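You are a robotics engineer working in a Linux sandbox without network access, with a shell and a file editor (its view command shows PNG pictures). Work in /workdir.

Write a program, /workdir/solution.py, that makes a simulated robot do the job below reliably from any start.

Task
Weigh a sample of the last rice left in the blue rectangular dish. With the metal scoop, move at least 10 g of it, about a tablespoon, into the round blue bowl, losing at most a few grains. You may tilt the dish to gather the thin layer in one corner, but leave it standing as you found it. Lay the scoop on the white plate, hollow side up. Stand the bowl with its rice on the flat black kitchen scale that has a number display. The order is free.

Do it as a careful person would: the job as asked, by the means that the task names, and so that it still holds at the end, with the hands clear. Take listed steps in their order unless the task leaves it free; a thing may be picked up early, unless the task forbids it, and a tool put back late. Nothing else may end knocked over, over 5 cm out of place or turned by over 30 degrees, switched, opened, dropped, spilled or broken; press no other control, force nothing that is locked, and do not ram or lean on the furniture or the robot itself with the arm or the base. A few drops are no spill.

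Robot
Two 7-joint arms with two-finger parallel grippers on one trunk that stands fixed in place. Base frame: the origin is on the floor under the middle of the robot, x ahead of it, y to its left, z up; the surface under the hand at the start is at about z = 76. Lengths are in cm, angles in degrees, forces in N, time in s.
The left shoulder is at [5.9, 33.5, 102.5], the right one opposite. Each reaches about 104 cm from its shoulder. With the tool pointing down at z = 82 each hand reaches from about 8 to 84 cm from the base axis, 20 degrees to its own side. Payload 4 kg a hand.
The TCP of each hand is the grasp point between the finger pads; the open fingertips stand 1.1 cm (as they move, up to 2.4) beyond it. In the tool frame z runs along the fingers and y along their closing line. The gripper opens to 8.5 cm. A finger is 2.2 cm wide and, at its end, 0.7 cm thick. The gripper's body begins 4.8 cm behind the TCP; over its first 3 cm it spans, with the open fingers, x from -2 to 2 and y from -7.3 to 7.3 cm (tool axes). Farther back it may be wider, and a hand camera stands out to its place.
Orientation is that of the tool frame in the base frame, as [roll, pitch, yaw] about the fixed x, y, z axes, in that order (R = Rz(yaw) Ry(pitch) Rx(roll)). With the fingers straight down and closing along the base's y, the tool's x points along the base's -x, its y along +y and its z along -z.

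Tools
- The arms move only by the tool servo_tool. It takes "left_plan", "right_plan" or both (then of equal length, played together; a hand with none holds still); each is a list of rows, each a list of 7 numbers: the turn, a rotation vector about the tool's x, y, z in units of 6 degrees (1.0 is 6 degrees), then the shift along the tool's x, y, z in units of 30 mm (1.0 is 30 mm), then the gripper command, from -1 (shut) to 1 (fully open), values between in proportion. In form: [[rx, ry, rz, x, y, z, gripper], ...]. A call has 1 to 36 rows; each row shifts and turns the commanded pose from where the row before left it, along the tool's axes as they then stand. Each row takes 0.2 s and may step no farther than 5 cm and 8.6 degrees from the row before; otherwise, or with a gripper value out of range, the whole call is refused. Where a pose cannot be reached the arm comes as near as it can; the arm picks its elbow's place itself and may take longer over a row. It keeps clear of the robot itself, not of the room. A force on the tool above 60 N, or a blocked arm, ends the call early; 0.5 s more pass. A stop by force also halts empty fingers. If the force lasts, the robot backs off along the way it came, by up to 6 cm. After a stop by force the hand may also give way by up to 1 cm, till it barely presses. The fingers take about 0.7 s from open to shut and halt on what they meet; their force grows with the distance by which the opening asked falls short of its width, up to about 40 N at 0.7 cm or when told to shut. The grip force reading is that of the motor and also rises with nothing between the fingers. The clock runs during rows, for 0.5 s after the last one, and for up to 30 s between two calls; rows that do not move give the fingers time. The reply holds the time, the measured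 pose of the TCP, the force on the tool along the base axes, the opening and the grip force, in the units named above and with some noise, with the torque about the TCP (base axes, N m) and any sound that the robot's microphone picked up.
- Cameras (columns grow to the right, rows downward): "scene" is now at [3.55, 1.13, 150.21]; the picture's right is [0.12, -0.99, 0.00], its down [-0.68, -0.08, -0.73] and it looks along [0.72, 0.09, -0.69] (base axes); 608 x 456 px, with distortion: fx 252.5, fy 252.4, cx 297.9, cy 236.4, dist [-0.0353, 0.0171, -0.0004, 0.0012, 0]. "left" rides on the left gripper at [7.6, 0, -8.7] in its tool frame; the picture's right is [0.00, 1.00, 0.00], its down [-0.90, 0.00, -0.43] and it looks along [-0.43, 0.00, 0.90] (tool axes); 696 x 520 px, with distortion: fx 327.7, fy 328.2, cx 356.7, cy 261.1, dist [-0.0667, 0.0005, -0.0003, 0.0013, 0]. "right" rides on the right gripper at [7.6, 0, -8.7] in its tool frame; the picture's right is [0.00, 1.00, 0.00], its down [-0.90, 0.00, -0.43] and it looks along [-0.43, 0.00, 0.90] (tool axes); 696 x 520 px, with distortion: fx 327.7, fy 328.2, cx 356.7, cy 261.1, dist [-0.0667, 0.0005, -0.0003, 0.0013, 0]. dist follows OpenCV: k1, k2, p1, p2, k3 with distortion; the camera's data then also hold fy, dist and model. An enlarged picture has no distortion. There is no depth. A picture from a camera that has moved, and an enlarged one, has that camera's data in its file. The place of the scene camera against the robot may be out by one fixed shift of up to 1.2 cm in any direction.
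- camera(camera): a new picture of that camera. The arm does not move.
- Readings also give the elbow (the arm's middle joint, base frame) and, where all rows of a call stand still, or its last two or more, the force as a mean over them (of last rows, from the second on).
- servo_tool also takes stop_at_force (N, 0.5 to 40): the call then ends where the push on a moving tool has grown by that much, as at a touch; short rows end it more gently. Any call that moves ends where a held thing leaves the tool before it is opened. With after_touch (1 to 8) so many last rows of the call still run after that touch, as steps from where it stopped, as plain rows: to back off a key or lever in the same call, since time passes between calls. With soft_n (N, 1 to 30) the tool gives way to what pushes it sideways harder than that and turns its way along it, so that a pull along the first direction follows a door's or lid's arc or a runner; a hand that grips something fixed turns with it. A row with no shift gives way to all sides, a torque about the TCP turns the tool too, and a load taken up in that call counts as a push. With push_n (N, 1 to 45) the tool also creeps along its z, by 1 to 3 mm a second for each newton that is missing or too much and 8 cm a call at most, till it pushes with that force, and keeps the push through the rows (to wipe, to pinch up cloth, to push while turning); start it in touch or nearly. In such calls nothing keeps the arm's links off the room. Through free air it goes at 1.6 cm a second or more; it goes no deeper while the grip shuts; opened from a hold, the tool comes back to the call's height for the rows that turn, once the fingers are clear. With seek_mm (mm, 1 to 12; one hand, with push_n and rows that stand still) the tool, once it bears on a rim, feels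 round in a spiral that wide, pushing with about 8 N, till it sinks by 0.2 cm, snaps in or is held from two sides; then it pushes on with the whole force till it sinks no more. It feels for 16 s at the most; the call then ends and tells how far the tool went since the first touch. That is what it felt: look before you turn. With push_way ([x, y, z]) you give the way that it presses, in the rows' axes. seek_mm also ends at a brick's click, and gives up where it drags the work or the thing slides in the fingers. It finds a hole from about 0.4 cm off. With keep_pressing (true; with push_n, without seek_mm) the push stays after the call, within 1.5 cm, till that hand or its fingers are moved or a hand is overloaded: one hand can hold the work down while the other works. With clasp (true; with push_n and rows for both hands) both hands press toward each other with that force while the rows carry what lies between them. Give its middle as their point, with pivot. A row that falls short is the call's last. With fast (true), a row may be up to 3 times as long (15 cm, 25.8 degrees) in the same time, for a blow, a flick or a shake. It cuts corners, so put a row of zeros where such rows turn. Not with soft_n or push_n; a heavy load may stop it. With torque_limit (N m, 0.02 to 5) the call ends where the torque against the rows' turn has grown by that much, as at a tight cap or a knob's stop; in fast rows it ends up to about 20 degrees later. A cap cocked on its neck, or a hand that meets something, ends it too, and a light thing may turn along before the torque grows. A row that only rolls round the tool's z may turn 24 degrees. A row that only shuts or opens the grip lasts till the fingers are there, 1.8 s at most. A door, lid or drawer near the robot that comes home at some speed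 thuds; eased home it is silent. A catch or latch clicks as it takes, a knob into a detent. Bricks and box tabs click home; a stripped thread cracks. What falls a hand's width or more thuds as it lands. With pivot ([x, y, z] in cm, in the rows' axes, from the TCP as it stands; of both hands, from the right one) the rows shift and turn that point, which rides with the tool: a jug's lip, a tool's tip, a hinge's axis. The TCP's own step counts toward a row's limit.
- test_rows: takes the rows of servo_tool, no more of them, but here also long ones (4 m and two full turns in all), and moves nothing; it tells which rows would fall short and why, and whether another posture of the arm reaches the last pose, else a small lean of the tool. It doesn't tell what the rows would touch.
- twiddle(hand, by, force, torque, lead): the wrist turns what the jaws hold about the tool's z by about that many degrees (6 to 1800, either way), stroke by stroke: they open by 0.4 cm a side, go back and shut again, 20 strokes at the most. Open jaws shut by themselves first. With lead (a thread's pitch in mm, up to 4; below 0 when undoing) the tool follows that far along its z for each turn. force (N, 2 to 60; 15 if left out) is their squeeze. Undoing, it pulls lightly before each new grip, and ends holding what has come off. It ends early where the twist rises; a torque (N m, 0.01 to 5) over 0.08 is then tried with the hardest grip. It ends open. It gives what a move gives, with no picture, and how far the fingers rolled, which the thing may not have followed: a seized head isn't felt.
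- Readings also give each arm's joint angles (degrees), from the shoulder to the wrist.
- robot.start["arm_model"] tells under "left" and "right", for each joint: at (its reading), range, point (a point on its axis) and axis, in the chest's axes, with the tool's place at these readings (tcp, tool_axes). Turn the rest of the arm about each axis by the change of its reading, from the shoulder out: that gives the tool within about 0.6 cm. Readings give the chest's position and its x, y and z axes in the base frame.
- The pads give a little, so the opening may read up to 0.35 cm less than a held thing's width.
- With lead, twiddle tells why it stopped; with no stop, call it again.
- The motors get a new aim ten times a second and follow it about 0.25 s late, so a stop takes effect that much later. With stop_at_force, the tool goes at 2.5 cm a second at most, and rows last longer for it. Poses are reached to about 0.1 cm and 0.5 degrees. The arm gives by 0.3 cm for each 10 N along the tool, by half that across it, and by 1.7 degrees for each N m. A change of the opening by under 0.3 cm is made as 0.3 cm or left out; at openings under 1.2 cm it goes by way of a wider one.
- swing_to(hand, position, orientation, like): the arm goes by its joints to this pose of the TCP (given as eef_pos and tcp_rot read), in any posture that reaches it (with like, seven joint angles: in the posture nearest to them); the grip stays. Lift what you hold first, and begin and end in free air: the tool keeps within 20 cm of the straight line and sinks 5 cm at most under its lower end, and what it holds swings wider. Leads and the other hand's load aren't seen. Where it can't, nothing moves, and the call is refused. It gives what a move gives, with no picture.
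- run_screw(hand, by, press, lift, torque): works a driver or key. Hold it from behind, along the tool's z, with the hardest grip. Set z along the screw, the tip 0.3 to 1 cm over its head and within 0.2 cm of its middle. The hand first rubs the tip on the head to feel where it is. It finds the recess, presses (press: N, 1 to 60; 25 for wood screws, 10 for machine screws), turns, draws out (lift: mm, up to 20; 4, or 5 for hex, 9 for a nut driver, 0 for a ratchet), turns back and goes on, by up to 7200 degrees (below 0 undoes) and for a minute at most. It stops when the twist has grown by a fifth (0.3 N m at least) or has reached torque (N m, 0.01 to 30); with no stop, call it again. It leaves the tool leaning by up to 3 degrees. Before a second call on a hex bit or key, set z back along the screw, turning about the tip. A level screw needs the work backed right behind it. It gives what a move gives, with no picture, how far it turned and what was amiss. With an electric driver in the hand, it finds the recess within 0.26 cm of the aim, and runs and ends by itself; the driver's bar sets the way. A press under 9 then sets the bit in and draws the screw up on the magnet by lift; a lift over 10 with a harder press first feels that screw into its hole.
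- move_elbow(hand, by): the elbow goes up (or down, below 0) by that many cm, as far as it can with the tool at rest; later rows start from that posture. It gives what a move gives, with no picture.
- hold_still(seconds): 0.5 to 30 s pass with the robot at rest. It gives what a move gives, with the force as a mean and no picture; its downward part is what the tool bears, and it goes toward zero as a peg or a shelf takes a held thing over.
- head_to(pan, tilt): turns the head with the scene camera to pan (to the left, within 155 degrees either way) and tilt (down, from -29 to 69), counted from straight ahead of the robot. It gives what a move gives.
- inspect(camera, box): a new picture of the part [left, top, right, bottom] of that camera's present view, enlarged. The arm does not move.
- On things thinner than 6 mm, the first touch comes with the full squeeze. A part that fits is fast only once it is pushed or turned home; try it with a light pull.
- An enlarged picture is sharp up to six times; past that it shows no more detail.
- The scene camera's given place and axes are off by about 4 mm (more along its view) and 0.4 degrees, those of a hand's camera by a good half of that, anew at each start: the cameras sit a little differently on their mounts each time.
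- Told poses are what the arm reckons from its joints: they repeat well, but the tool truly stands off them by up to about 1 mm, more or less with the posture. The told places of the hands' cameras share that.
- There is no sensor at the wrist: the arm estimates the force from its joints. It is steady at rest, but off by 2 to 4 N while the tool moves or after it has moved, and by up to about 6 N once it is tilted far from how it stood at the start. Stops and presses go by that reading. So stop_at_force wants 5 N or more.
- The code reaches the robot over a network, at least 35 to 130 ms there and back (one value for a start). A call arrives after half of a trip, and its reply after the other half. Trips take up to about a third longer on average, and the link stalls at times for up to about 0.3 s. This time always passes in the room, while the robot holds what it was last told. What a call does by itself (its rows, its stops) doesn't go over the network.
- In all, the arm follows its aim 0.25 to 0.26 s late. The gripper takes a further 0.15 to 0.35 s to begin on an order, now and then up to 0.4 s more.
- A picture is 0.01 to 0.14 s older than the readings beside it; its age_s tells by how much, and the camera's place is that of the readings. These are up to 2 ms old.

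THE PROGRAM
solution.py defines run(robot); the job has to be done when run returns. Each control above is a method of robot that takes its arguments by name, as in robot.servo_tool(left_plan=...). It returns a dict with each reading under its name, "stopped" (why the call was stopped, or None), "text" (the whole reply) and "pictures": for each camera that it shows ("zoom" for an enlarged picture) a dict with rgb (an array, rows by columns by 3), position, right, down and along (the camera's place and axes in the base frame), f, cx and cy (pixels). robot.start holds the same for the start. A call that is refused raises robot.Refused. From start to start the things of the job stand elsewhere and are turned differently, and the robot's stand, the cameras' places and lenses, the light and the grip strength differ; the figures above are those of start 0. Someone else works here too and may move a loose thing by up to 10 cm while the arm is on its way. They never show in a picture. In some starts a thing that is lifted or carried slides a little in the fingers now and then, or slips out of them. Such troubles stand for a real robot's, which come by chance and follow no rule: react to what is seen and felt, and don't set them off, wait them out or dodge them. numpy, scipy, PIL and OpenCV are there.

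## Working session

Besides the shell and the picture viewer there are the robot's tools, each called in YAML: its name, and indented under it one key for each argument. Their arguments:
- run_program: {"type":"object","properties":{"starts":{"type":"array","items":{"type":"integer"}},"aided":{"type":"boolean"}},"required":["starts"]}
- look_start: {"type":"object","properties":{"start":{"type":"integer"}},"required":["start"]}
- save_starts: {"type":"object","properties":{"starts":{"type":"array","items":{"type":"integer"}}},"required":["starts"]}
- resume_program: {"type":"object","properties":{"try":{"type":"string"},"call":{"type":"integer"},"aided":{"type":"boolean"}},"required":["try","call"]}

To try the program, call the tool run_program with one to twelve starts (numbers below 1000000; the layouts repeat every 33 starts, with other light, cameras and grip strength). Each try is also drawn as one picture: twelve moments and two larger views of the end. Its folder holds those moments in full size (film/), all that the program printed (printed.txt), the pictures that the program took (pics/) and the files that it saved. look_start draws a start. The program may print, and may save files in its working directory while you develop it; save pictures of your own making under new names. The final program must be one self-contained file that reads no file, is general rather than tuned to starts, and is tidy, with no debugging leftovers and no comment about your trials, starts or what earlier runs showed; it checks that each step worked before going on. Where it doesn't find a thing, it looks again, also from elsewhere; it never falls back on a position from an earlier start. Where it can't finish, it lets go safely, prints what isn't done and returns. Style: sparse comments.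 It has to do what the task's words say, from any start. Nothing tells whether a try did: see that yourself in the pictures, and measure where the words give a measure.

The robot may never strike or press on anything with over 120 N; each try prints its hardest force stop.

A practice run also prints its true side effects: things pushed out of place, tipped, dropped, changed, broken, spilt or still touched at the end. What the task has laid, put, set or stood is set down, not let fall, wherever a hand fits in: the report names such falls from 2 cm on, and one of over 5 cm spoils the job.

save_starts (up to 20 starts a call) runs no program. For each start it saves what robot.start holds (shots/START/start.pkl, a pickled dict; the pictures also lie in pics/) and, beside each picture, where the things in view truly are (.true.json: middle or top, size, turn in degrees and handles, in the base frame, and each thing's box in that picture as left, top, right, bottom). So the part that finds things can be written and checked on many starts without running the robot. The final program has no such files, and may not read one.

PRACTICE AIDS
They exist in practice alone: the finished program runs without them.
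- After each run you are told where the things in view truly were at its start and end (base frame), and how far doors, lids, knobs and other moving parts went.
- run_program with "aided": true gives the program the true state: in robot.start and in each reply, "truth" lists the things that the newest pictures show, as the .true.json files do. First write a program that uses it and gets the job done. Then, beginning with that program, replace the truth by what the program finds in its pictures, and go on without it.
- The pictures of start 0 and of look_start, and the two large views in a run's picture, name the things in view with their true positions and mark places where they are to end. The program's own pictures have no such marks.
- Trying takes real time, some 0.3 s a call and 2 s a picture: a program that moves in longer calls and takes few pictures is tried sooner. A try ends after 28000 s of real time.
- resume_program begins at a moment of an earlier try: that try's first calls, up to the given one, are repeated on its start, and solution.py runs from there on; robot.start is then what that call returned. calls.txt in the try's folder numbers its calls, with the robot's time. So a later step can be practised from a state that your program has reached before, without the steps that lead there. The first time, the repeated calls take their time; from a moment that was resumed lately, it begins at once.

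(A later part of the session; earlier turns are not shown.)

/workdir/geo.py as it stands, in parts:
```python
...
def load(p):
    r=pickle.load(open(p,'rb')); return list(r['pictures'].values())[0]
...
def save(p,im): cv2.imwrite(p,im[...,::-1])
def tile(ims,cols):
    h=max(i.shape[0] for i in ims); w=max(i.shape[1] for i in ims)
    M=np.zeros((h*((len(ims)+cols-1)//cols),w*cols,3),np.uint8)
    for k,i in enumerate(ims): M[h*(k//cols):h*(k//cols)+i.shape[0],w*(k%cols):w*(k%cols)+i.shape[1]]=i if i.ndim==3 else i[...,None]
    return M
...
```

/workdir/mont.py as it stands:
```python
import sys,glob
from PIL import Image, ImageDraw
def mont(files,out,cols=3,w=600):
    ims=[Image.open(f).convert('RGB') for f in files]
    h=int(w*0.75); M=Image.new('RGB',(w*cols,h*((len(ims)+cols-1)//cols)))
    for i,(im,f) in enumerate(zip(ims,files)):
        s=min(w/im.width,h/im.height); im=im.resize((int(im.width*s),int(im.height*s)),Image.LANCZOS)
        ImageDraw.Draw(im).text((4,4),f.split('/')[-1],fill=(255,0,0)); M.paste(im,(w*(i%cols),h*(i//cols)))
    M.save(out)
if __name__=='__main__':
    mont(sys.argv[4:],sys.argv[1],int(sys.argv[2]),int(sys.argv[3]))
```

run_program:
  starts: [7,8,11]
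  aided: true

```text
start 7: the program ran to its end; ended at 38 s after 27 calls; force stops 0; side effects: spilled 15 ml or g; scoop is still touched; something was spilt; picture: runs/005_start7/film.png
truly, at the start (base frame, cm): flour scoop middle [60.0, 22.0, 78.1], turned -180.0 degrees; oven dish middle [59.0, 2.0, 79.0], turned 90.0 degrees; cereal bowl middle [53.1, -20.6, 79.4], turned 180.0 degrees; side plate middle [58.9, 53.0, 77.0], turned 168.0 degrees; kitchen scale pan top [66.6, -46.0, 77.8], turned -90.0 degrees; sandwich press switch middle [70.7, -23.0, 78.8], turned to -7.0 degrees (shut -7.0, open 7.0); sandwich press plate middle [82.1, -12.0, 85.3], turned to -0.0 degrees (shut 0.0, open 100.0); kitchen scale middle [64.8, -46.0, 76.9], turned -90.0 degrees; slow cooker heat dial middle [76.1, 36.0, 81.2], turned to 210.0 degrees (shut 210.0, open 0.0); kitchen scale tare button middle [56.2, -51.5, 77.9], slid to -0.0 (shut 0.0, open 0.2); sandwich press middle [84.4, -12.0, 79.4], turned -90.0 degrees; slow cooker lid middle [89.1, 36.0, 96.5], turned -90.0 degrees
truly, at the end (base frame, cm): flour scoop middle [59.2, 4.6, 84.2], turned 91.0 degrees; oven dish middle [59.0, 2.0, 79.0], turned 90.0 degrees; cereal bowl middle [67.1, -46.1, 81.2], turned 176.0 degrees; side plate middle [58.9, 53.0, 77.0], turned 168.0 degrees; kitchen scale pan top [66.6, -46.0, 77.8], turned -90.0 degrees; kitchen scale tare button middle [56.2, -51.5, 77.9], slid to -0.0 (shut 0.0, open 0.2); kitchen scale middle [64.8, -46.0, 76.9], turned -90.0 degrees; slow cooker heat dial middle [76.1, 36.0, 81.2], turned to 210.0 degrees (shut 210.0, open 0.0); sandwich press plate middle [82.1, -12.0, 85.3], turned to -0.0 degrees (shut 0.0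, open 100.0); sandwich press middle [84.4, -12.0, 79.4], turned -90.0 degrees; sandwich press switch middle [70.7, -23.0, 78.8], turned to -7.0 degrees (shut -7.0, open 7.0); slow cooker middle [89.1, 36.0, 85.0], turned -90.0 degrees; slow cooker lid middle [89.1, 36.0, 96.5], turned -90.0 degrees; rice tub middle [84.8, -46.0, 82.0], turned -90.0 degrees; sandwich press cord middle [101.5, 1.6, 81.3]
truly, parts that move: sandwich press switch turns from -7 (shut) to 7 (open) degrees: -7 at the start, -7 to -7 on the way, -7 at the end; sandwich press plate turns from 0 (shut) to 100 (open) degrees: -0 at the start, -0 to -0 on the way, -0 at the end; slow cooker heat dial turns from 210 (shut) to 0 (open) degrees: 210 at the start, 210 to 210 on the way, 210 at the end; kitchen scale tare button slides from 0 (shut) to 2 (open) mm: -0 at the start, -0 to -0 on the way, -0 at the end
5] err [0.05 0.03 0.  ] 0.2 F [-0.1, -0.3, -0.3] open 4.72 None [] t 7.0 real 29.4 [40.0, 53.6, 21.3, 140.4, -10.9, -58.0, -24.3]
grip left 2.05 27.7 None
go left [57.77 21.97 88.73] err [ 0.12 -0.02 -0.03] 0.2 F [-0.9, -0.1, -1.4] open 2.05 None [] t 10.6 real 12.3 [42.0, 33.4, 27.0, 135.4, -9.8, -34.7, -15.2]
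    flour scoop [63.1, 22.2, 88.1] -179.0 0 [[56.5, 22.0, 88.5]]
go left [58.78 16.98 96.52] err [-0.01  0.1   0.06] 0.2 F [-0.2, 1.1, 0.5] open 2.05 None [] t 14.5 real 23.9 [-28.0, 52.4, -76.2, 82.1, 42.9, 67.5, 51.8]
    flour scoop [59.0, 12.9, 93.0] 90.0 37 [[58.8, 18.1, 97.0]]
go left [58.96 15.5  91.97] err [-0.04 -0.08  0.  ] 0.0 F [0.1, 0.2, -0.6] open 2.05 None [] t 15.5 real 6.4 [-20.3, 52.8, -69.0, 83.1, 47.6, 66.0, 46.9]
go left [58.81 14.91 89.55] err [ 0.08  0.04 -0.08] 0.3 F [0.5, 1.4, 2.6] open 2.05 None [] t 16.9 real 12.6 [-19.8, 54.7, -68.3, 85.2, 50.0, 63.2, 44.7]
    flour scoop [59.0, 11.3, 85.6] 90.0 43 [[58.8, 16.0, 90.2]]
go left [58.84  8.75 84.01] err [-0.29  0.06 -0.11] 0.3 F [-0.3, 6.9, 1.9] open 2.05 None [] t 20.3 real 37.3 [-27.7, 69.0, -72.8, 92.9, 51.4, 41.3, 47.3]
    flour scoop [59.0, 3.8, 81.9] 90.0 21 [[58.8, 10.0, 84.2]]
    oven dish [59.0, 2.0, 79.0] 90.0 0 [[59.0, -10.2, 81.6], [59.0, 14.2, 81.6]]
go left [58.85  9.97 85.14] err [0.12 0.03 0.25] 0.3 F [-0.5, 3.0, -1.0] open 2.0 None [] t 23.4 real 31.4 [-42.8, 95.3, -86.9, 93.9, 44.7, 38.2, 69.6]
    flour scoop [59.2, 4.6, 84.3] 91.0 15 [[58.8, 11.2, 84.6]]
    oven dish [59.0, 2.0, 79.0] 90.0 0 [[59.0, -10.2, 81.6], [59.0, 14.2, 81.6]]
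go right [ 44.54 -20.61  86.51] err [-0.01  0.01 -0.03] 0.3 F [2.6, -0.5, -0.1] open 3.85 None [] t 26.5 real 22.4 [16.5, 20.2, -7.4, 125.5, 25.6, 20.8, 43.9]
go right [ 46.08 -20.68  81.6 ] err [-0.08  0.05  0.12] 0.4 F [1.6, 0.1, 1.2] open 3.85 None [] t 27.8 real 8.6 [22.7, 28.1, 1.2, 126.3, 31.7, 11.5, 37.9]
grip right 1.2 28.6 None
go right [ 45.9  -20.61  84.57] err [-0.01 -0.13  0.1 ] 0.8 F [1.4, 0.3, -4.0] open 1.2 None [] t 30.2 real 9.5 [16.3, 24.1, -6.6, 124.1, 27.9, 18.8, 42.7]
    cereal bowl [53.0, -20.6, 82.0] 179.0 3 None
go right [ 59.75 -46.07  83.86] err [-0.07  0.37 -0.37] 1.4 F [-0.1, -0.7, 4.3] open 1.15 None [] t 33.3 real 27.0 [-33.1, 39.0, -25.1, 101.1, 24.9, 26.5, 84.8]
    cereal bowl [67.1, -46.0, 81.2] 176.0 1 None
grip right 3.8 0.3 None
go right [ 45.63 -46.02  95.38] err [-0.11  0.07  0.12] 1.3 F [0.5, 0.0, 1.1] open 3.8 None [] t 37.6 real 17.3 [-51.6, 29.0, -49.0, 97.4, 23.1, 65.8, 136.1]

start 8: the program ran to its end; ended at 52 s after 34 calls; force stops 0; side effects: scoop tipped; spilled 12 ml or g; oven dish was pushed out of place; scoop is still touched; something was spilt; picture: runs/005_start8/film.png
truly, at the start (base frame, cm): flour scoop middle [60.0, 32.0, 78.1], turned 180.0 degrees; oven dish middle [59.0, 12.0, 79.0], turned 90.0 degrees; cereal bowl middle [54.5, -13.9, 79.4], turned -18.0 degrees; side plate middle [58.4, 57.0, 77.0], turned 57.0 degrees; kitchen scale pan top [66.6, -36.0, 77.8], turned -90.0 degrees; sandwich press switch middle [70.7, -13.0, 78.8], turned to -7.0 degrees (shut -7.0, open 7.0); slow cooker heat dial middle [76.1, 46.0, 81.2], turned to 210.0 degrees (shut 210.0, open 0.0); kitchen scale tare button middle [56.2, -41.5, 77.9], slid to -0.0 (shut 0.0, open 0.2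); kitchen scale middle [64.8, -36.0, 76.9], turned -90.0 degrees; sandwich press plate middle [82.1, -2.0, 85.3], turned to -0.0 degrees (shut 0.0, open 100.0)
truly, at the end (base frame, cm): flour scoop middle [53.9, 11.5, 91.3], turned 118.0 degrees; oven dish middle [58.5, 5.7, 79.0], turned 85.0 degrees; cereal bowl middle [67.0, -37.2, 81.2], turned 3.0 degrees; side plate middle [58.4, 57.0, 77.0], turned 57.0 degrees; kitchen scale tare button middle [56.2, -41.5, 77.9], slid to -0.0 (shut 0.0, open 0.2); kitchen scale middle [64.8, -36.0, 76.9], turned -90.0 degrees; sandwich press plate middle [82.1, -2.0, 85.3], turned to -0.0 degrees (shut 0.0, open 100.0); sandwich press switch middle [70.7, -13.0, 78.8], turned to -7.0 degrees (shut -7.0, open 7.0); sandwich press middle [84.4, -2.0, 79.4], turned -90.0 degrees; rice tub middle [84.8, -36.0, 82.0], turned -90.0 degrees; slow cooker heat dial middle [76.1, 46.0, 81.2], turned to 210.0 degrees (shut 210.0, open 0.0)
truly, parts that move: sandwich press switch turns from -7 (shut) to 7 (open) degrees: -7 at the start, -7 to -7 on the way, -7 at the end; slow cooker heat dial turns from 210 (shut) to 0 (open) degrees: 210 at the start, 210 to 210 on the way, 210 at the end; kitchen scale tare button slides from 0 (shut) to 2 (open) mm: -0 at the start, -0 to -0 on the way, -0 at the end; sandwich press plate turns from 0 (shut) to 100 (open) degrees: -0 at the start, -0 to -0 on the way, -0 at the end
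7, 4.1, 67.4, 126.0]
go left [43.77 -1.2  86.75] err [ 0.06 -0.    0.03] 0.4 F [-0.8, 2.0, -1.6] open 1.63 None [] t 32.0 real 75.4 [-5.2, 95.1, -85.2, 145.1, -20.2, -96.7, 99.1]
    flour scoop [47.6, -4.0, 84.9] 139.0 16 [[42.6, 0.3, 85.3]]
go left [46.98 -5.05 93.5 ] err [-0.1   0.03 -0.05] 0.2 F [-2.1, 0.9, 0.1] open 1.63 None [] t 36.5 real 87.5 [10.1, 71.9, -101.7, 84.1, -95.4, -100.2, 141.5]
    flour scoop [49.5, -6.1, 89.3] 141.0 28 [[45.1, -2.6, 92.6]]
go left [52.1  14.11 96.37] err [11.67  6.19  7.75] 21.1 F [-0.1, -0.6, -2.6] open 1.56 None [] t 38.9 real 30.2 [-25.6, 91.8, -132.0, 108.2, -90.6, -99.4, 175.4]
clock: 38.9
left_eef_pos: [52.1, 14.11, 96.37]
left_tcp_rot: [-171.3, -31.8, -79.1]
left_ft_force: [-0.1, -0.6, -2.6]
left_torque: [-0.2, 0.24, 0.08]
left_opening: 1.56
left_gripper_force: 21.0
left_joint angles: [-25.6, 91.8, -132.0, 108.2, -90.6, -99.4, 175.4]
left_elbow: [43.19, 52.6, 101.59]
left hand out of reach, approached as far as the arm can: row 7 (row 7: joint 7 at its end (1 is at the shoulder); short by 0.8 cm and 1.0 degrees)
right_eef_pos: [44.98, -40.01, 99.99]
right_tcp_rot: [179.9, -0.1, 120.0]
right_ft_force: [-0.1, 1.6, 1.0]
right_torque: [-0.18, 0.01, 0.11]
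right_opening: 8.53
right_gripper_force: 0.1
right_joint angles: [-22.4, 15.5, -15.3, 97.8, 4.3, 67.2, 125.9]
right_elbow: [15.98, -37.72, 143.09]
left joints allow a turn about the tool's z of: [0.0, -350.0]
chest position: [0.02, -0.01, 102.49]
chest axes: [[1.0, 0.0001, -0.0001], [-0.0001, 1.0, 0.0], [0.0001, 0.0, 1.0]]
head pan, tilt: [10.4, 55.7]
go right [ 45.98 -13.95  86.38] err [-0.05  0.01  0.11] 0.3 F [0.8, -0.3, -0.6] open 3.84 None [] t 41.2 real 23.0 [41.0, 24.2, 12.4, 118.6, 9.5, 23.3, 51.5]
go right [ 47.3  -13.9   81.67] err [ 0.  -0.1 -0. ] 0.4 F [-0.1, 1.8, 0.7] open 3.84 None [] t 42.4 real 12.5 [38.5, 31.2, 11.2, 119.2, 9.0, 15.5, 51.6]
grip right 1.56 20.4 None
go right [ 47.26 -13.71  84.24] err [ 0.19 -0.27  0.4 ] 1.8 F [0.7, 0.0, -7.3] open 1.12 None [] t 44.8 real 7.8 [37.2, 28.2, 9.3, 116.2, 9.0, 22.8, 53.5]
    cereal bowl [54.3, -14.4, 81.6] 6.0 13 None
go right [ 59.74 -35.88  84.  ] err [ 0.12  0.4  -0.5 ] 2.0 F [0.2, 2.1, 0.5] open 1.09 None [] t 47.7 real 24.3 [-9.4, 34.5, -7.1, 105.5, 5.3, 21.5, 89.7]
    cereal bowl [67.0, -36.5, 81.8] 6.0 12 None
grip right 3.84 0.1 None
go right [ 45.63 -35.87  95.55] err [-0.02  0.18 -0.05] 0.9 F [0.3, 0.4, -0.7] open 3.84 None [] t 51.9 real 16.3 [-22.0, 20.0, -24.0, 101.8, 9.6, 60.8, 134.7]

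start 11: the program ran to its end; ended at 52 s after 34 calls; force stops 0; side effects: spilled 9 ml or g; scoop is still touched; something was spilt; picture: runs/005_start11/film.png
truly, at the start (base frame, cm): flour scoop middle [60.0, 27.0, 78.1], turned -180.0 degrees; oven dish middle [59.0, 7.0, 79.0], turned 90.0 degrees; cereal bowl middle [58.4, -18.0, 79.4], turned 122.0 degrees; side plate middle [59.9, 52.6, 77.0], turned -38.0 degrees; kitchen scale pan top [66.6, -41.0, 77.8], turned -90.0 degrees; sandwich press switch middle [70.7, -18.0, 78.8], turned to -7.0 degrees (shut -7.0, open 7.0); kitchen scale middle [64.8, -41.0, 76.9], turned -90.0 degrees; kitchen scale tare button middle [56.2, -46.5, 77.9], slid to -0.0 (shut 0.0, open 0.2); sandwich press plate middle [82.1, -7.0, 85.3], turned to -0.0 degrees (shut 0.0, open 100.0)
truly, at the end (base frame, cm): flour scoop middle [59.4, 17.8, 93.3], turned 91.0 degrees; oven dish middle [59.0, 7.0, 79.0], turned 90.0 degrees; cereal bowl middle [67.2, -41.0, 81.2], turned 123.0 degrees; side plate middle [59.9, 52.6, 77.0], turned -38.0 degrees; kitchen scale tare button middle [56.2, -46.5, 77.9], slid to -0.0 (shut 0.0, open 0.2); kitchen scale middle [64.8, -41.0, 76.9], turned -90.0 degrees; slow cooker heat dial middle [76.1, 41.0, 81.2], turned to 210.0 degrees (shut 210.0, open 0.0); slow cooker lid middle [89.1, 41.0, 96.5], turned -90.0 degrees; slow cooker middle [89.1, 41.0, 85.0], turned -90.0 degrees; sandwich press switch middle [70.7, -18.0, 78.8], turned to -7.0 degrees (shut -7.0, open 7.0); sandwich press plate middle [82.1, -7.0, 85.3], turned to -0.0 degrees (shut 0.0, open 100.0); rice tub middle [84.8, -41.0, 82.0], turned -90.0 degrees; sandwich press middle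 [84.4, -7.0, 79.4], turned -90.0 degrees
truly, parts that move: sandwich press switch turns from -7 (shut) to 7 (open) degrees: -7 at the start, -7 to -7 on the way, -7 at the end; kitchen scale tare button slides from 0 (shut) to 2 (open) mm: -0 at the start, -0 to -0 on the way, -0 at the end; sandwich press plate turns from 0 (shut) to 100 (open) degrees: -0 at the start, -0 to -0 on the way, -0 at the end; slow cooker heat dial turns from 210 (shut) to 0 (open) degrees: 210 at the start, 210 to 210 on the way, 210 at the end
 19.98 89.65] err [-0.03 -0.02 -0.1 ] 0.2 F [-0.5, 0.6, -1.7] open 2.01 None [] t 16.7 real 12.9 [-26.8, 56.6, -73.0, 86.8, 52.9, 66.1, 47.0]
    flour scoop [59.3, 16.5, 85.8] 91.0 43 [[59.0, 21.1, 90.5]]
go left [58.9  13.89 84.17] err [-0.08  0.01 -0.04] 0.3 F [0.5, 4.3, -0.9] open 2.01 None [] t 20.2 real 36.8 [-34.7, 72.2, -77.6, 93.4, 53.1, 46.7, 50.7]
    flour scoop [59.3, 9.2, 82.1] 90.0 22 [[59.0, 15.3, 84.5]]
    oven dish [59.0, 7.0, 79.0] 90.0 0 [[59.0, -5.2, 81.6], [59.0, 19.2, 81.6]]
go left [58.9  15.6  85.08] err [-0.08  0.02  0.05] 0.4 F [0.6, 1.6, -4.1] open 2.01 None [] t 23.5 real 31.0 [-48.6, 97.7, -89.9, 92.3, 44.5, 45.7, 73.2]
    flour scoop [59.4, 10.5, 85.0] 92.0 15 [[59.0, 17.0, 84.6]]
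    oven dish [59.0, 7.0, 79.0] 90.0 0 [[59.0, -5.2, 81.6], [59.0, 19.2, 81.6]]
go right [ 44.93 -40.07 100.  ] err [-0.03 -0.1   0.  ] 0.1 F [0.3, 0.1, -0.2] open 8.52 None [] t 26.0 real 16.2 [-46.8, 21.6, -49.9, 97.0, 17.5, 69.6, 112.7]
go left [47.69 -5.33 86.68] err [-0.05 -0.03  0.07] 0.3 F [1.1, 0.9, -4.9] open 2.01 None [] t 29.3 real 27.0 [12.5, 54.4, -41.1, 134.9, -12.6, -66.2, 47.0]
    flour scoop [51.4, -9.1, 86.4] 131.0 14 [[46.9, -4.3, 86.3]]
go left [50.88 -9.33 93.43] err [-0.03  0.09  0.  ] 0.2 F [0.9, 0.2, -1.5] open 2.01 None [] t 34.5 real 42.5 [72.0, 46.6, 53.2, 73.5, -36.6, 65.2, 37.1]
    flour scoop [53.1, -11.3, 89.1] 132.0 50 [[50.2, -8.4, 94.2]]
go left [58.94 22.48 95.48] err [ 0.18 -0.05  0.14] 0.3 F [0.2, -0.4, -3.1] open 2.01 None [] t 38.3 real 30.2 [-13.9, 36.6, -3.6, 88.5, -45.4, 65.4, 129.9]
go right [ 49.89 -17.96  86.47] err [0.04 0.05 0.03] 0.4 F [0.7, -0.8, 0.1] open 3.81 None [] t 40.7 real 13.0 [17.1, 26.0, -8.3, 115.0, 25.1, 25.8, 44.3]
go right [ 51.35 -17.95  81.73] err [ 0.05  0.06 -0.01] 0.5 F [0.5, 0.2, 0.5] open 3.81 None [] t 41.9 real 6.2 [18.4, 32.7, -5.0, 115.3, 28.3, 18.3, 42.1]
grip right 1.21 22.9 None
go right [ 50.97 -18.15  84.42] err [-0.15 -0.4   0.17] 1.5 F [-3.1, 0.8, -6.4] open 1.33 None [] t 44.3 real 6.8 [15.8, 29.7, -8.7, 113.1, 25.7, 25.3, 44.9]
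    cereal bowl [57.9, -18.3, 81.3] 121.0 7 None
go right [ 59.84 -40.89  83.81] err [ 0.11  0.45 -0.29] 1.4 F [0.7, 0.1, -3.5] open 1.16 None [] t 47.3 real 21.6 [-25.1, 37.4, -21.9, 103.2, 24.1, 24.9, 78.6]
    cereal bowl [67.2, -41.0, 81.3] 124.0 1 None
grip right 3.81 0.0 None
go right [ 45.57 -40.97  95.59] err [-0.03  0.07 -0.09] 0.1 F [0.4, 0.7, 1.1] open 3.81 None [] t 51.2 real 16.7 [-45.1, 25.4, -47.4, 100.9, 20.9, 62.9, 130.8]
```

```bash
cd /workdir; ls runs; for s in 7 8 11; do echo == $s; grep -E "^go|^grip|^    " runs/005_start$s/printed.txt | cut -c1-190 | head -24; done; python3 mont.py v/a.png 4 480 $(ls runs/005_start7/pics/*.png | tail -n +4);  python3 mont.py v/b.png 4 480 $(ls runs/005_start11/pics/*.png | tail -n +4)
```

```text
003_start6
004_start6
005_start11
005_start7
005_start8
== 7
go left [54.75 21.92 78.65] err [0.05 0.03 0.  ] 0.2 F [-0.1, -0.3, -0.3] open 4.72 None [] t 7.0 real 29.4 [40.0, 53.6, 21.3, 140.4, -10.9, -58.0, -24.3]
grip left 2.05 27.7 None
go left [57.77 21.97 88.73] err [ 0.12 -0.02 -0.03] 0.2 F [-0.9, -0.1, -1.4] open 2.05 None [] t 10.6 real 12.3 [42.0, 33.4, 27.0, 135.4, -9.8, -34.7, -15.2]
    flour scoop [63.1, 22.2, 88.1] -179.0 0 [[56.5, 22.0, 88.5]]
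go left [58.78 16.98 96.52] err [-0.01  0.1   0.06] 0.2 F [-0.2, 1.1, 0.5] open 2.05 None [] t 14.5 real 23.9 [-28.0, 52.4, -76.2, 82.1, 42.9, 67.5, 51.8]
    flour scoop [59.0, 12.9, 93.0] 90.0 37 [[58.8, 18.1, 97.0]]
go left [58.96 15.5  91.97] err [-0.04 -0.08  0.  ] 0.0 F [0.1, 0.2, -0.6] open 2.05 None [] t 15.5 real 6.4 [-20.3, 52.8, -69.0, 83.1, 47.6, 66.0, 46.9]
go left [58.81 14.91 89.55] err [ 0.08  0.04 -0.08] 0.3 F [0.5, 1.4, 2.6] open 2.05 None [] t 16.9 real 12.6 [-19.8, 54.7, -68.3, 85.2, 50.0, 63.2, 44.7]
    flour scoop [59.0, 11.3, 85.6] 90.0 43 [[58.8, 16.0, 90.2]]
go left [58.84  8.75 84.01] err [-0.29  0.06 -0.11] 0.3 F [-0.3, 6.9, 1.9] open 2.05 None [] t 20.3 real 37.3 [-27.7, 69.0, -72.8, 92.9, 51.4, 41.3, 47.3]
    flour scoop [59.0, 3.8, 81.9] 90.0 21 [[58.8, 10.0, 84.2]]
    oven dish [59.0, 2.0, 79.0] 90.0 0 [[59.0, -10.2, 81.6], [59.0, 14.2, 81.6]]
go left [58.85  9.97 85.14] err [0.12 0.03 0.25] 0.3 F [-0.5, 3.0, -1.0] open 2.0 None [] t 23.4 real 31.4 [-42.8, 95.3, -86.9, 93.9, 44.7, 38.2, 69.6]
    flour scoop [59.2, 4.6, 84.3] 91.0 15 [[58.8, 11.2, 84.6]]
    oven dish [59.0, 2.0, 79.0] 90.0 0 [[59.0, -10.2, 81.6], [59.0, 14.2, 81.6]]
go right [ 44.54 -20.61  86.51] err [-0.01  0.01 -0.03] 0.3 F [2.6, -0.5, -0.1] open 3.85 None [] t 26.5 real 22.4 [16.5, 20.2, -7.4, 125.5, 25.6, 20.8, 43.9]
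go right [ 46.08 -20.68  81.6 ] err [-0.08  0.05  0.12] 0.4 F [1.6, 0.1, 1.2] open 3.85 None [] t 27.8 real 8.6 [22.7, 28.1, 1.2, 126.3, 31.7, 11.5, 37.9]
grip right 1.2 28.6 None
go right [ 45.9  -20.61  84.57] err [-0.01 -0.13  0.1 ] 0.8 F [1.4, 0.3, -4.0] open 1.2 None [] t 30.2 real 9.5 [16.3, 24.1, -6.6, 124.1, 27.9, 18.8, 42.7]
    cereal bowl [53.0, -20.6, 82.0] 179.0 3 None
go right [ 59.75 -46.07  83.86] err [-0.07  0.37 -0.37] 1.4 F [-0.1, -0.7, 4.3] open 1.15 None [] t 33.3 real 27.0 [-33.1, 39.0, -25.1, 101.1, 24.9, 26.5, 84.8]
    cereal bowl [67.1, -46.0, 81.2] 176.0 1 None
grip right 3.8 0.3 None
go right [ 45.63 -46.02  95.38] err [-0.11  0.07  0.12] 1.3 F [0.5, 0.0, 1.1] open 3.8 None [] t 37.6 real 17.3 [-51.6, 29.0, -49.0, 97.4, 23.1, 65.8, 136.1]
== 8
go left [54.65 31.95 78.61] err [-0.04  0.   -0.05] 0.1 F [-0.1, -0.9, -0.2] open 4.73 None [] t 7.2 real 30.8 [7.0, 53.2, 6.5, 144.4, 0.9, -69.3, -6.5]
grip left 2.04 20.0 None
go left [57.74 31.93 88.66] err [ 0.05  0.02 -0.01] 0.2 F [-1.9, -0.4, -3.4] open 2.04 None [] t 10.8 real 12.8 [7.4, 30.7, 7.2, 138.6, 2.2, -41.0, -5.3]
    flour scoop [63.0, 32.2, 87.5] -179.0 5 [[56.5, 32.0, 88.4]]
go left [58.92 26.95 96.62] err [ 0.06  0.02 -0.01] 0.3 F [-2.5, 1.0, -2.7] open 2.04 None [] t 14.6 real 21.6 [-40.7, 55.5, -81.9, 82.9, 44.9, 71.7, 60.0]
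    flour scoop [59.4, 23.5, 92.5] 93.0 43 [[59.0, 28.1, 97.2]]
go left [58.98 25.68 91.89] err [-0.19 -0.    0.05] 0.3 F [-0.6, 1.1, -1.5] open 2.04 None [] t 15.7 real 8.0 [-34.2, 55.3, -75.6, 86.2, 50.7, 69.1, 53.7]
go left [58.88 24.85 89.8 ] err [ 0.16  0.04 -0.01] 0.1 F [-1.0, 1.4, 0.4] open 2.01 None [] t 17.1 real 12.8 [-33.3, 56.5, -74.0, 88.0, 52.0, 66.2, 52.1]
    flour scoop [59.2, 21.5, 85.7] 91.0 45 [[58.9, 26.0, 90.5]]
go left [59.07 18.57 84.45] err [-0.23 -0.12 -0.22] 0.3 F [-1.8, 6.8, 2.1] open 2.01 None [] t 20.9 real 38.0 [-40.2, 72.5, -78.6, 93.4, 51.1, 48.9, 56.4]
    flour scoop [59.4, 13.8, 82.2] 91.0 22 [[59.1, 19.9, 84.6]]
    oven dish [59.0, 12.0, 79.0] 90.0 0 [[59.0, -0.2, 81.6], [59.0, 24.2, 81.6]]
go left [58.89 19.87 85.04] err [0.02 0.08 0.2 ] 0.5 F [-2.8, -1.1, -0.9] open 2.01 None [] t 24.3 real 35.0 [-52.2, 97.5, -90.0, 89.6, 40.7, 51.1, 78.0]
    flour scoop [59.5, 14.7, 83.7] 93.0 9 [[59.0, 21.2, 84.5]]
    oven dish [59.0, 11.8, 79.0] 90.0 0 [[59.0, -0.4, 81.6], [59.0, 24.0, 81.6]]
go right [ 45.02 -40.03 100.02] err [-0.04  0.   -0.02] 0.2 F [0.7, 2.5, -0.6] open 8.53 None [] t 26.7 real 16.2 [-22.5, 15.6, -15.3, 97.7, 4.1, 67.4, 126.0]
go left [43.77 -1.2  86.75] err [ 0.06 -0.    0.03] 0.4 F [-0.8, 2.0, -1.6] open 1.63 None [] t 32.0 real 75.4 [-5.2, 95.1, -85.2, 145.1, -20.2, -96.7, 99.1]
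    flour scoop [47.6, -4.0, 84.9] 139.0 16 [[42.6, 0.3, 85.3]]
go left [46.98 -5.05 93.5 ] err [-0.1   0.03 -0.05] 0.2 F [-2.1, 0.9, 0.1] open 1.63 None [] t 36.5 real 87.5 [10.1, 71.9, -101.7, 84.1, -95.4, -100.2, 141.5]
    flour scoop [49.5, -6.1, 89.3] 141.0 28 [[45.1, -2.6, 92.6]]
go left [52.1  14.11 96.37] err [11.67  6.19  7.75] 21.1 F [-0.1, -0.6, -2.6] open 1.56 None [] t 38.9 real 30.2 [-25.6, 91.8, -132.0, 108.2, -90.6, -99.4, 175.4]
go right [ 45.98 -13.95  86.38] err [-0.05  0.01  0.11] 0.3 F [0.8, -0.3, -0.6] open 3.84 None [] t 41.2 real 23.0 [41.0, 24.2, 12.4, 118.6, 9.5, 23.3, 51.5]
go right [ 47.3  -13.9   81.67] err [ 0.  -0.1 -0. ] 0.4 F [-0.1, 1.8, 0.7] open 3.84 None [] t 42.4 real 12.5 [38.5, 31.2, 11.2, 119.2, 9.0, 15.5, 51.6]
grip right 1.56 20.4 None
== 11
go left [54.73 26.94 78.61] err [0.   0.01 0.01] 0.1 F [1.6, -1.0, -1.4] open 4.73 None [] t 7.1 real 28.1 [22.1, 53.0, 11.3, 143.1, -6.7, -65.6, -13.8]
grip left 2.01 21.8 None
go left [57.65 27.03 88.62] err [-0.04 -0.08 -0.06] 0.2 F [2.4, 0.9, -6.0] open 2.01 None [] t 10.3 real 10.3 [22.7, 31.4, 14.2, 138.0, -5.6, -39.8, -8.0]
    flour scoop [62.9, 27.2, 88.1] -180.0 0 [[56.4, 27.0, 88.5]]
go left [58.88 21.8  96.57] err [0.13 0.01 0.05] 0.4 F [0.1, -0.1, -3.5] open 2.01 None [] t 14.0 real 21.3 [-34.3, 54.7, -80.5, 82.6, 45.4, 70.6, 54.1]
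    flour scoop [59.2, 17.9, 93.2] 91.0 37 [[59.0, 23.0, 97.2]]
go left [58.98 20.44 91.88] err [-0.03 -0.07  0.08] 0.4 F [1.1, 0.6, -2.8] open 2.01 None [] t 15.2 real 8.1 [-28.0, 55.3, -74.9, 85.7, 51.7, 68.1, 48.2]
go left [58.91 19.98 89.65] err [-0.03 -0.02 -0.1 ] 0.2 F [-0.5, 0.6, -1.7] open 2.01 None [] t 16.7 real 12.9 [-26.8, 56.6, -73.0, 86.8, 52.9, 66.1, 47.0]
    flour scoop [59.3, 16.5, 85.8] 91.0 43 [[59.0, 21.1, 90.5]]
go left [58.9  13.89 84.17] err [-0.08  0.01 -0.04] 0.3 F [0.5, 4.3, -0.9] open 2.01 None [] t 20.2 real 36.8 [-34.7, 72.2, -77.6, 93.4, 53.1, 46.7, 50.7]
    flour scoop [59.3, 9.2, 82.1] 90.0 22 [[59.0, 15.3, 84.5]]
    oven dish [59.0, 7.0, 79.0] 90.0 0 [[59.0, -5.2, 81.6], [59.0, 19.2, 81.6]]
go left [58.9  15.6  85.08] err [-0.08  0.02  0.05] 0.4 F [0.6, 1.6, -4.1] open 2.01 None [] t 23.5 real 31.0 [-48.6, 97.7, -89.9, 92.3, 44.5, 45.7, 73.2]
    flour scoop [59.4, 10.5, 85.0] 92.0 15 [[59.0, 17.0, 84.6]]
    oven dish [59.0, 7.0, 79.0] 90.0 0 [[59.0, -5.2, 81.6], [59.0, 19.2, 81.6]]
go right [ 44.93 -40.07 100.  ] err [-0.03 -0.1   0.  ] 0.1 F [0.3, 0.1, -0.2] open 8.52 None [] t 26.0 real 16.2 [-46.8, 21.6, -49.9, 97.0, 17.5, 69.6, 112.7]
go left [47.69 -5.33 86.68] err [-0.05 -0.03  0.07] 0.3 F [1.1, 0.9, -4.9] open 2.01 None [] t 29.3 real 27.0 [12.5, 54.4, -41.1, 134.9, -12.6, -66.2, 47.0]
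    flour scoop [51.4, -9.1, 86.4] 131.0 14 [[46.9, -4.3, 86.3]]
go left [50.88 -9.33 93.43] err [-0.03  0.09  0.  ] 0.2 F [0.9, 0.2, -1.5] open 2.01 None [] t 34.5 real 42.5 [72.0, 46.6, 53.2, 73.5, -36.6, 65.2, 37.1]
    flour scoop [53.1, -11.3, 89.1] 132.0 50 [[50.2, -8.4, 94.2]]
go left [58.94 22.48 95.48] err [ 0.18 -0.05  0.14] 0.3 F [0.2, -0.4, -3.1] open 2.01 None [] t 38.3 real 30.2 [-13.9, 36.6, -3.6, 88.5, -45.4, 65.4, 129.9]
go right [ 49.89 -17.96  86.47] err [0.04 0.05 0.03] 0.4 F [0.7, -0.8, 0.1] open 3.81 None [] t 40.7 real 13.0 [17.1, 26.0, -8.3, 115.0, 25.1, 25.8, 44.3]
go right [ 51.35 -17.95  81.73] err [ 0.05  0.06 -0.01] 0.5 F [0.5, 0.2, 0.5] open 3.81 None [] t 41.9 real 6.2 [18.4, 32.7, -5.0, 115.3, 28.3, 18.3, 42.1]
grip right 1.21 22.9 None
```

View /workdir/v/a.png

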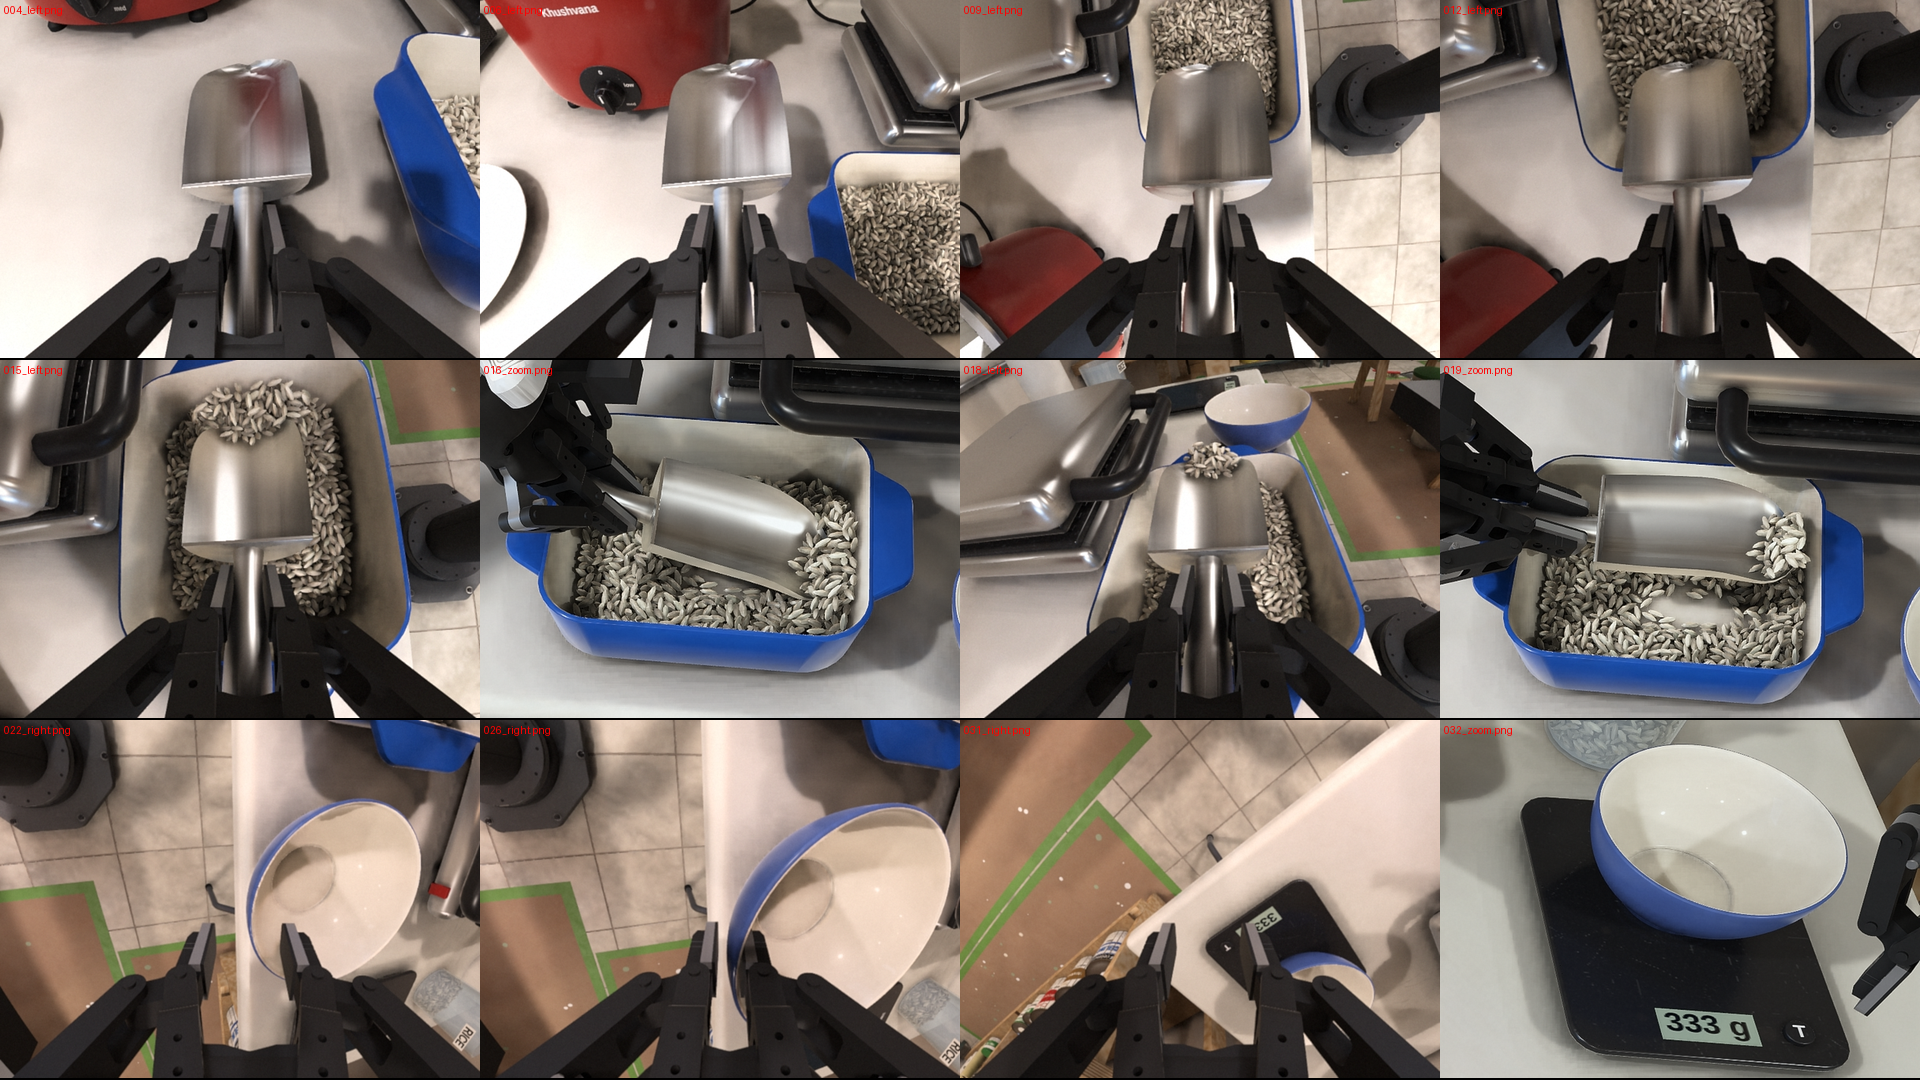

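View /workdir/v/b.png

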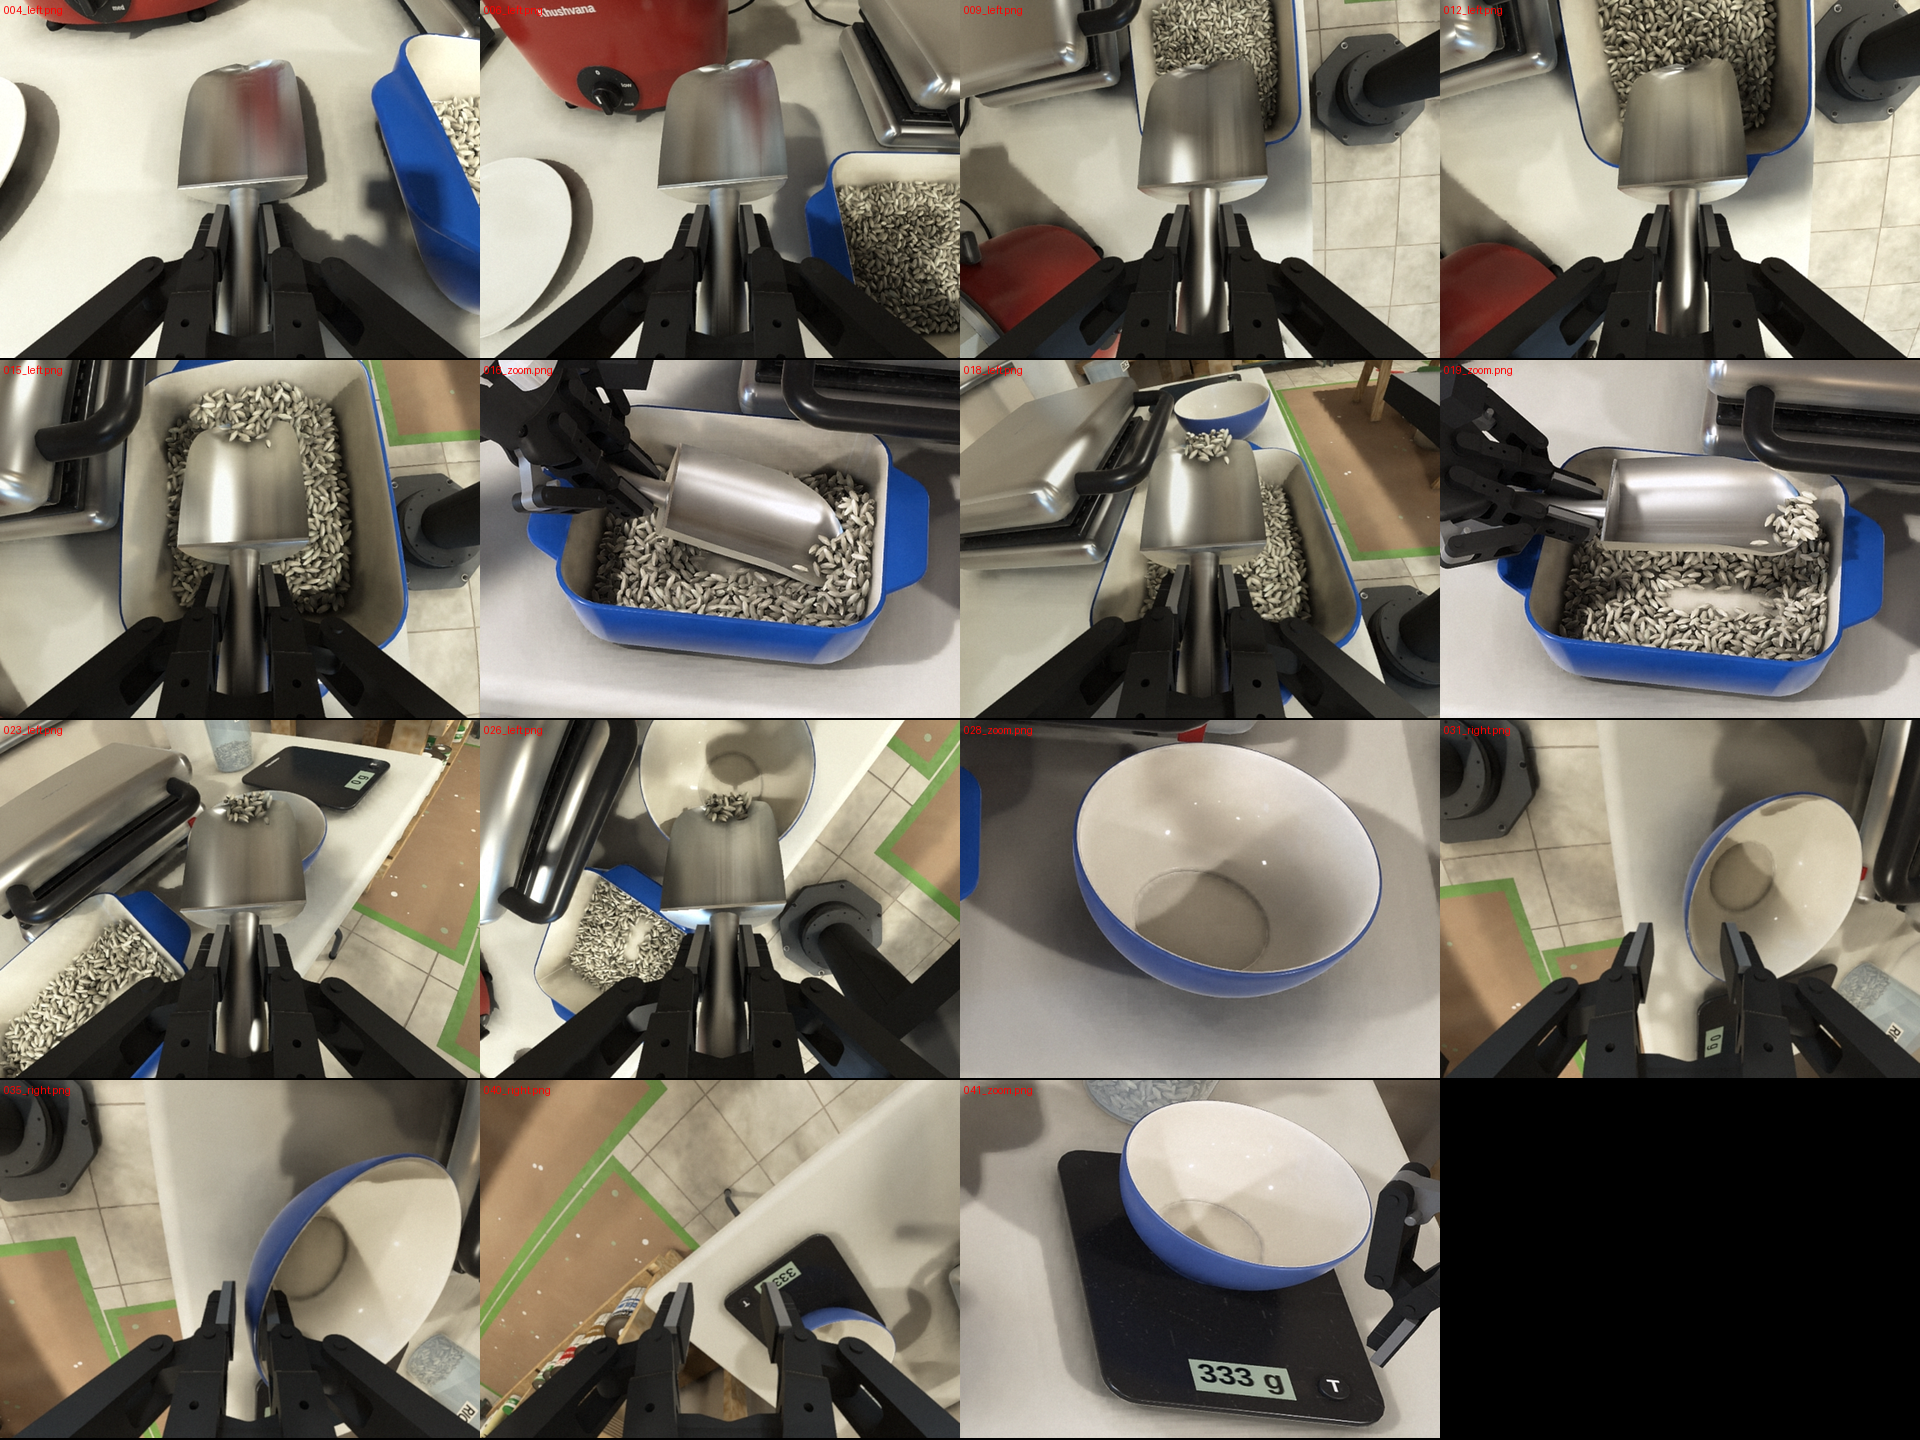

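```bash
cd /workdir; python3 - <<'EOF'
from geo import *
o=[]
for s in (7,11,8):
    R=f'runs/005_start{s}/'
    for n,b,k in [('s_pushed',[400,130,680,400],2),('s_raised',[400,130,680,400],2),('raised',[260,80,460,260],3),('poured',[260,80,460,260],3)]:
        try: p=load(R+n+'.pkl'); o.append(cv2.resize(p['rgb'][b[1]:b[3],b[0]:b[2]],(500,470),interpolation=cv2.INTER_CUBIC))
        except Exception as e: o.append(np.zeros((470,500,3),np.uint8))
save('v/a.png',tile(o,4))
EOF
ls runs/005_start11/film; python3 mont.py v/b.png 2 900 $(ls runs/005_start11/film/*.png | tail -n 1) $(ls runs/005_start8/film/*.png | tail -n 1)
```

```text
00_0s.png
01_7s.png
02_7s.png
03_14s.png
04_20s.png
05_26s.png
06_26s.png
07_34s.png
08_41s.png
09_47s.png
10_47s.png
11_52s.png
```

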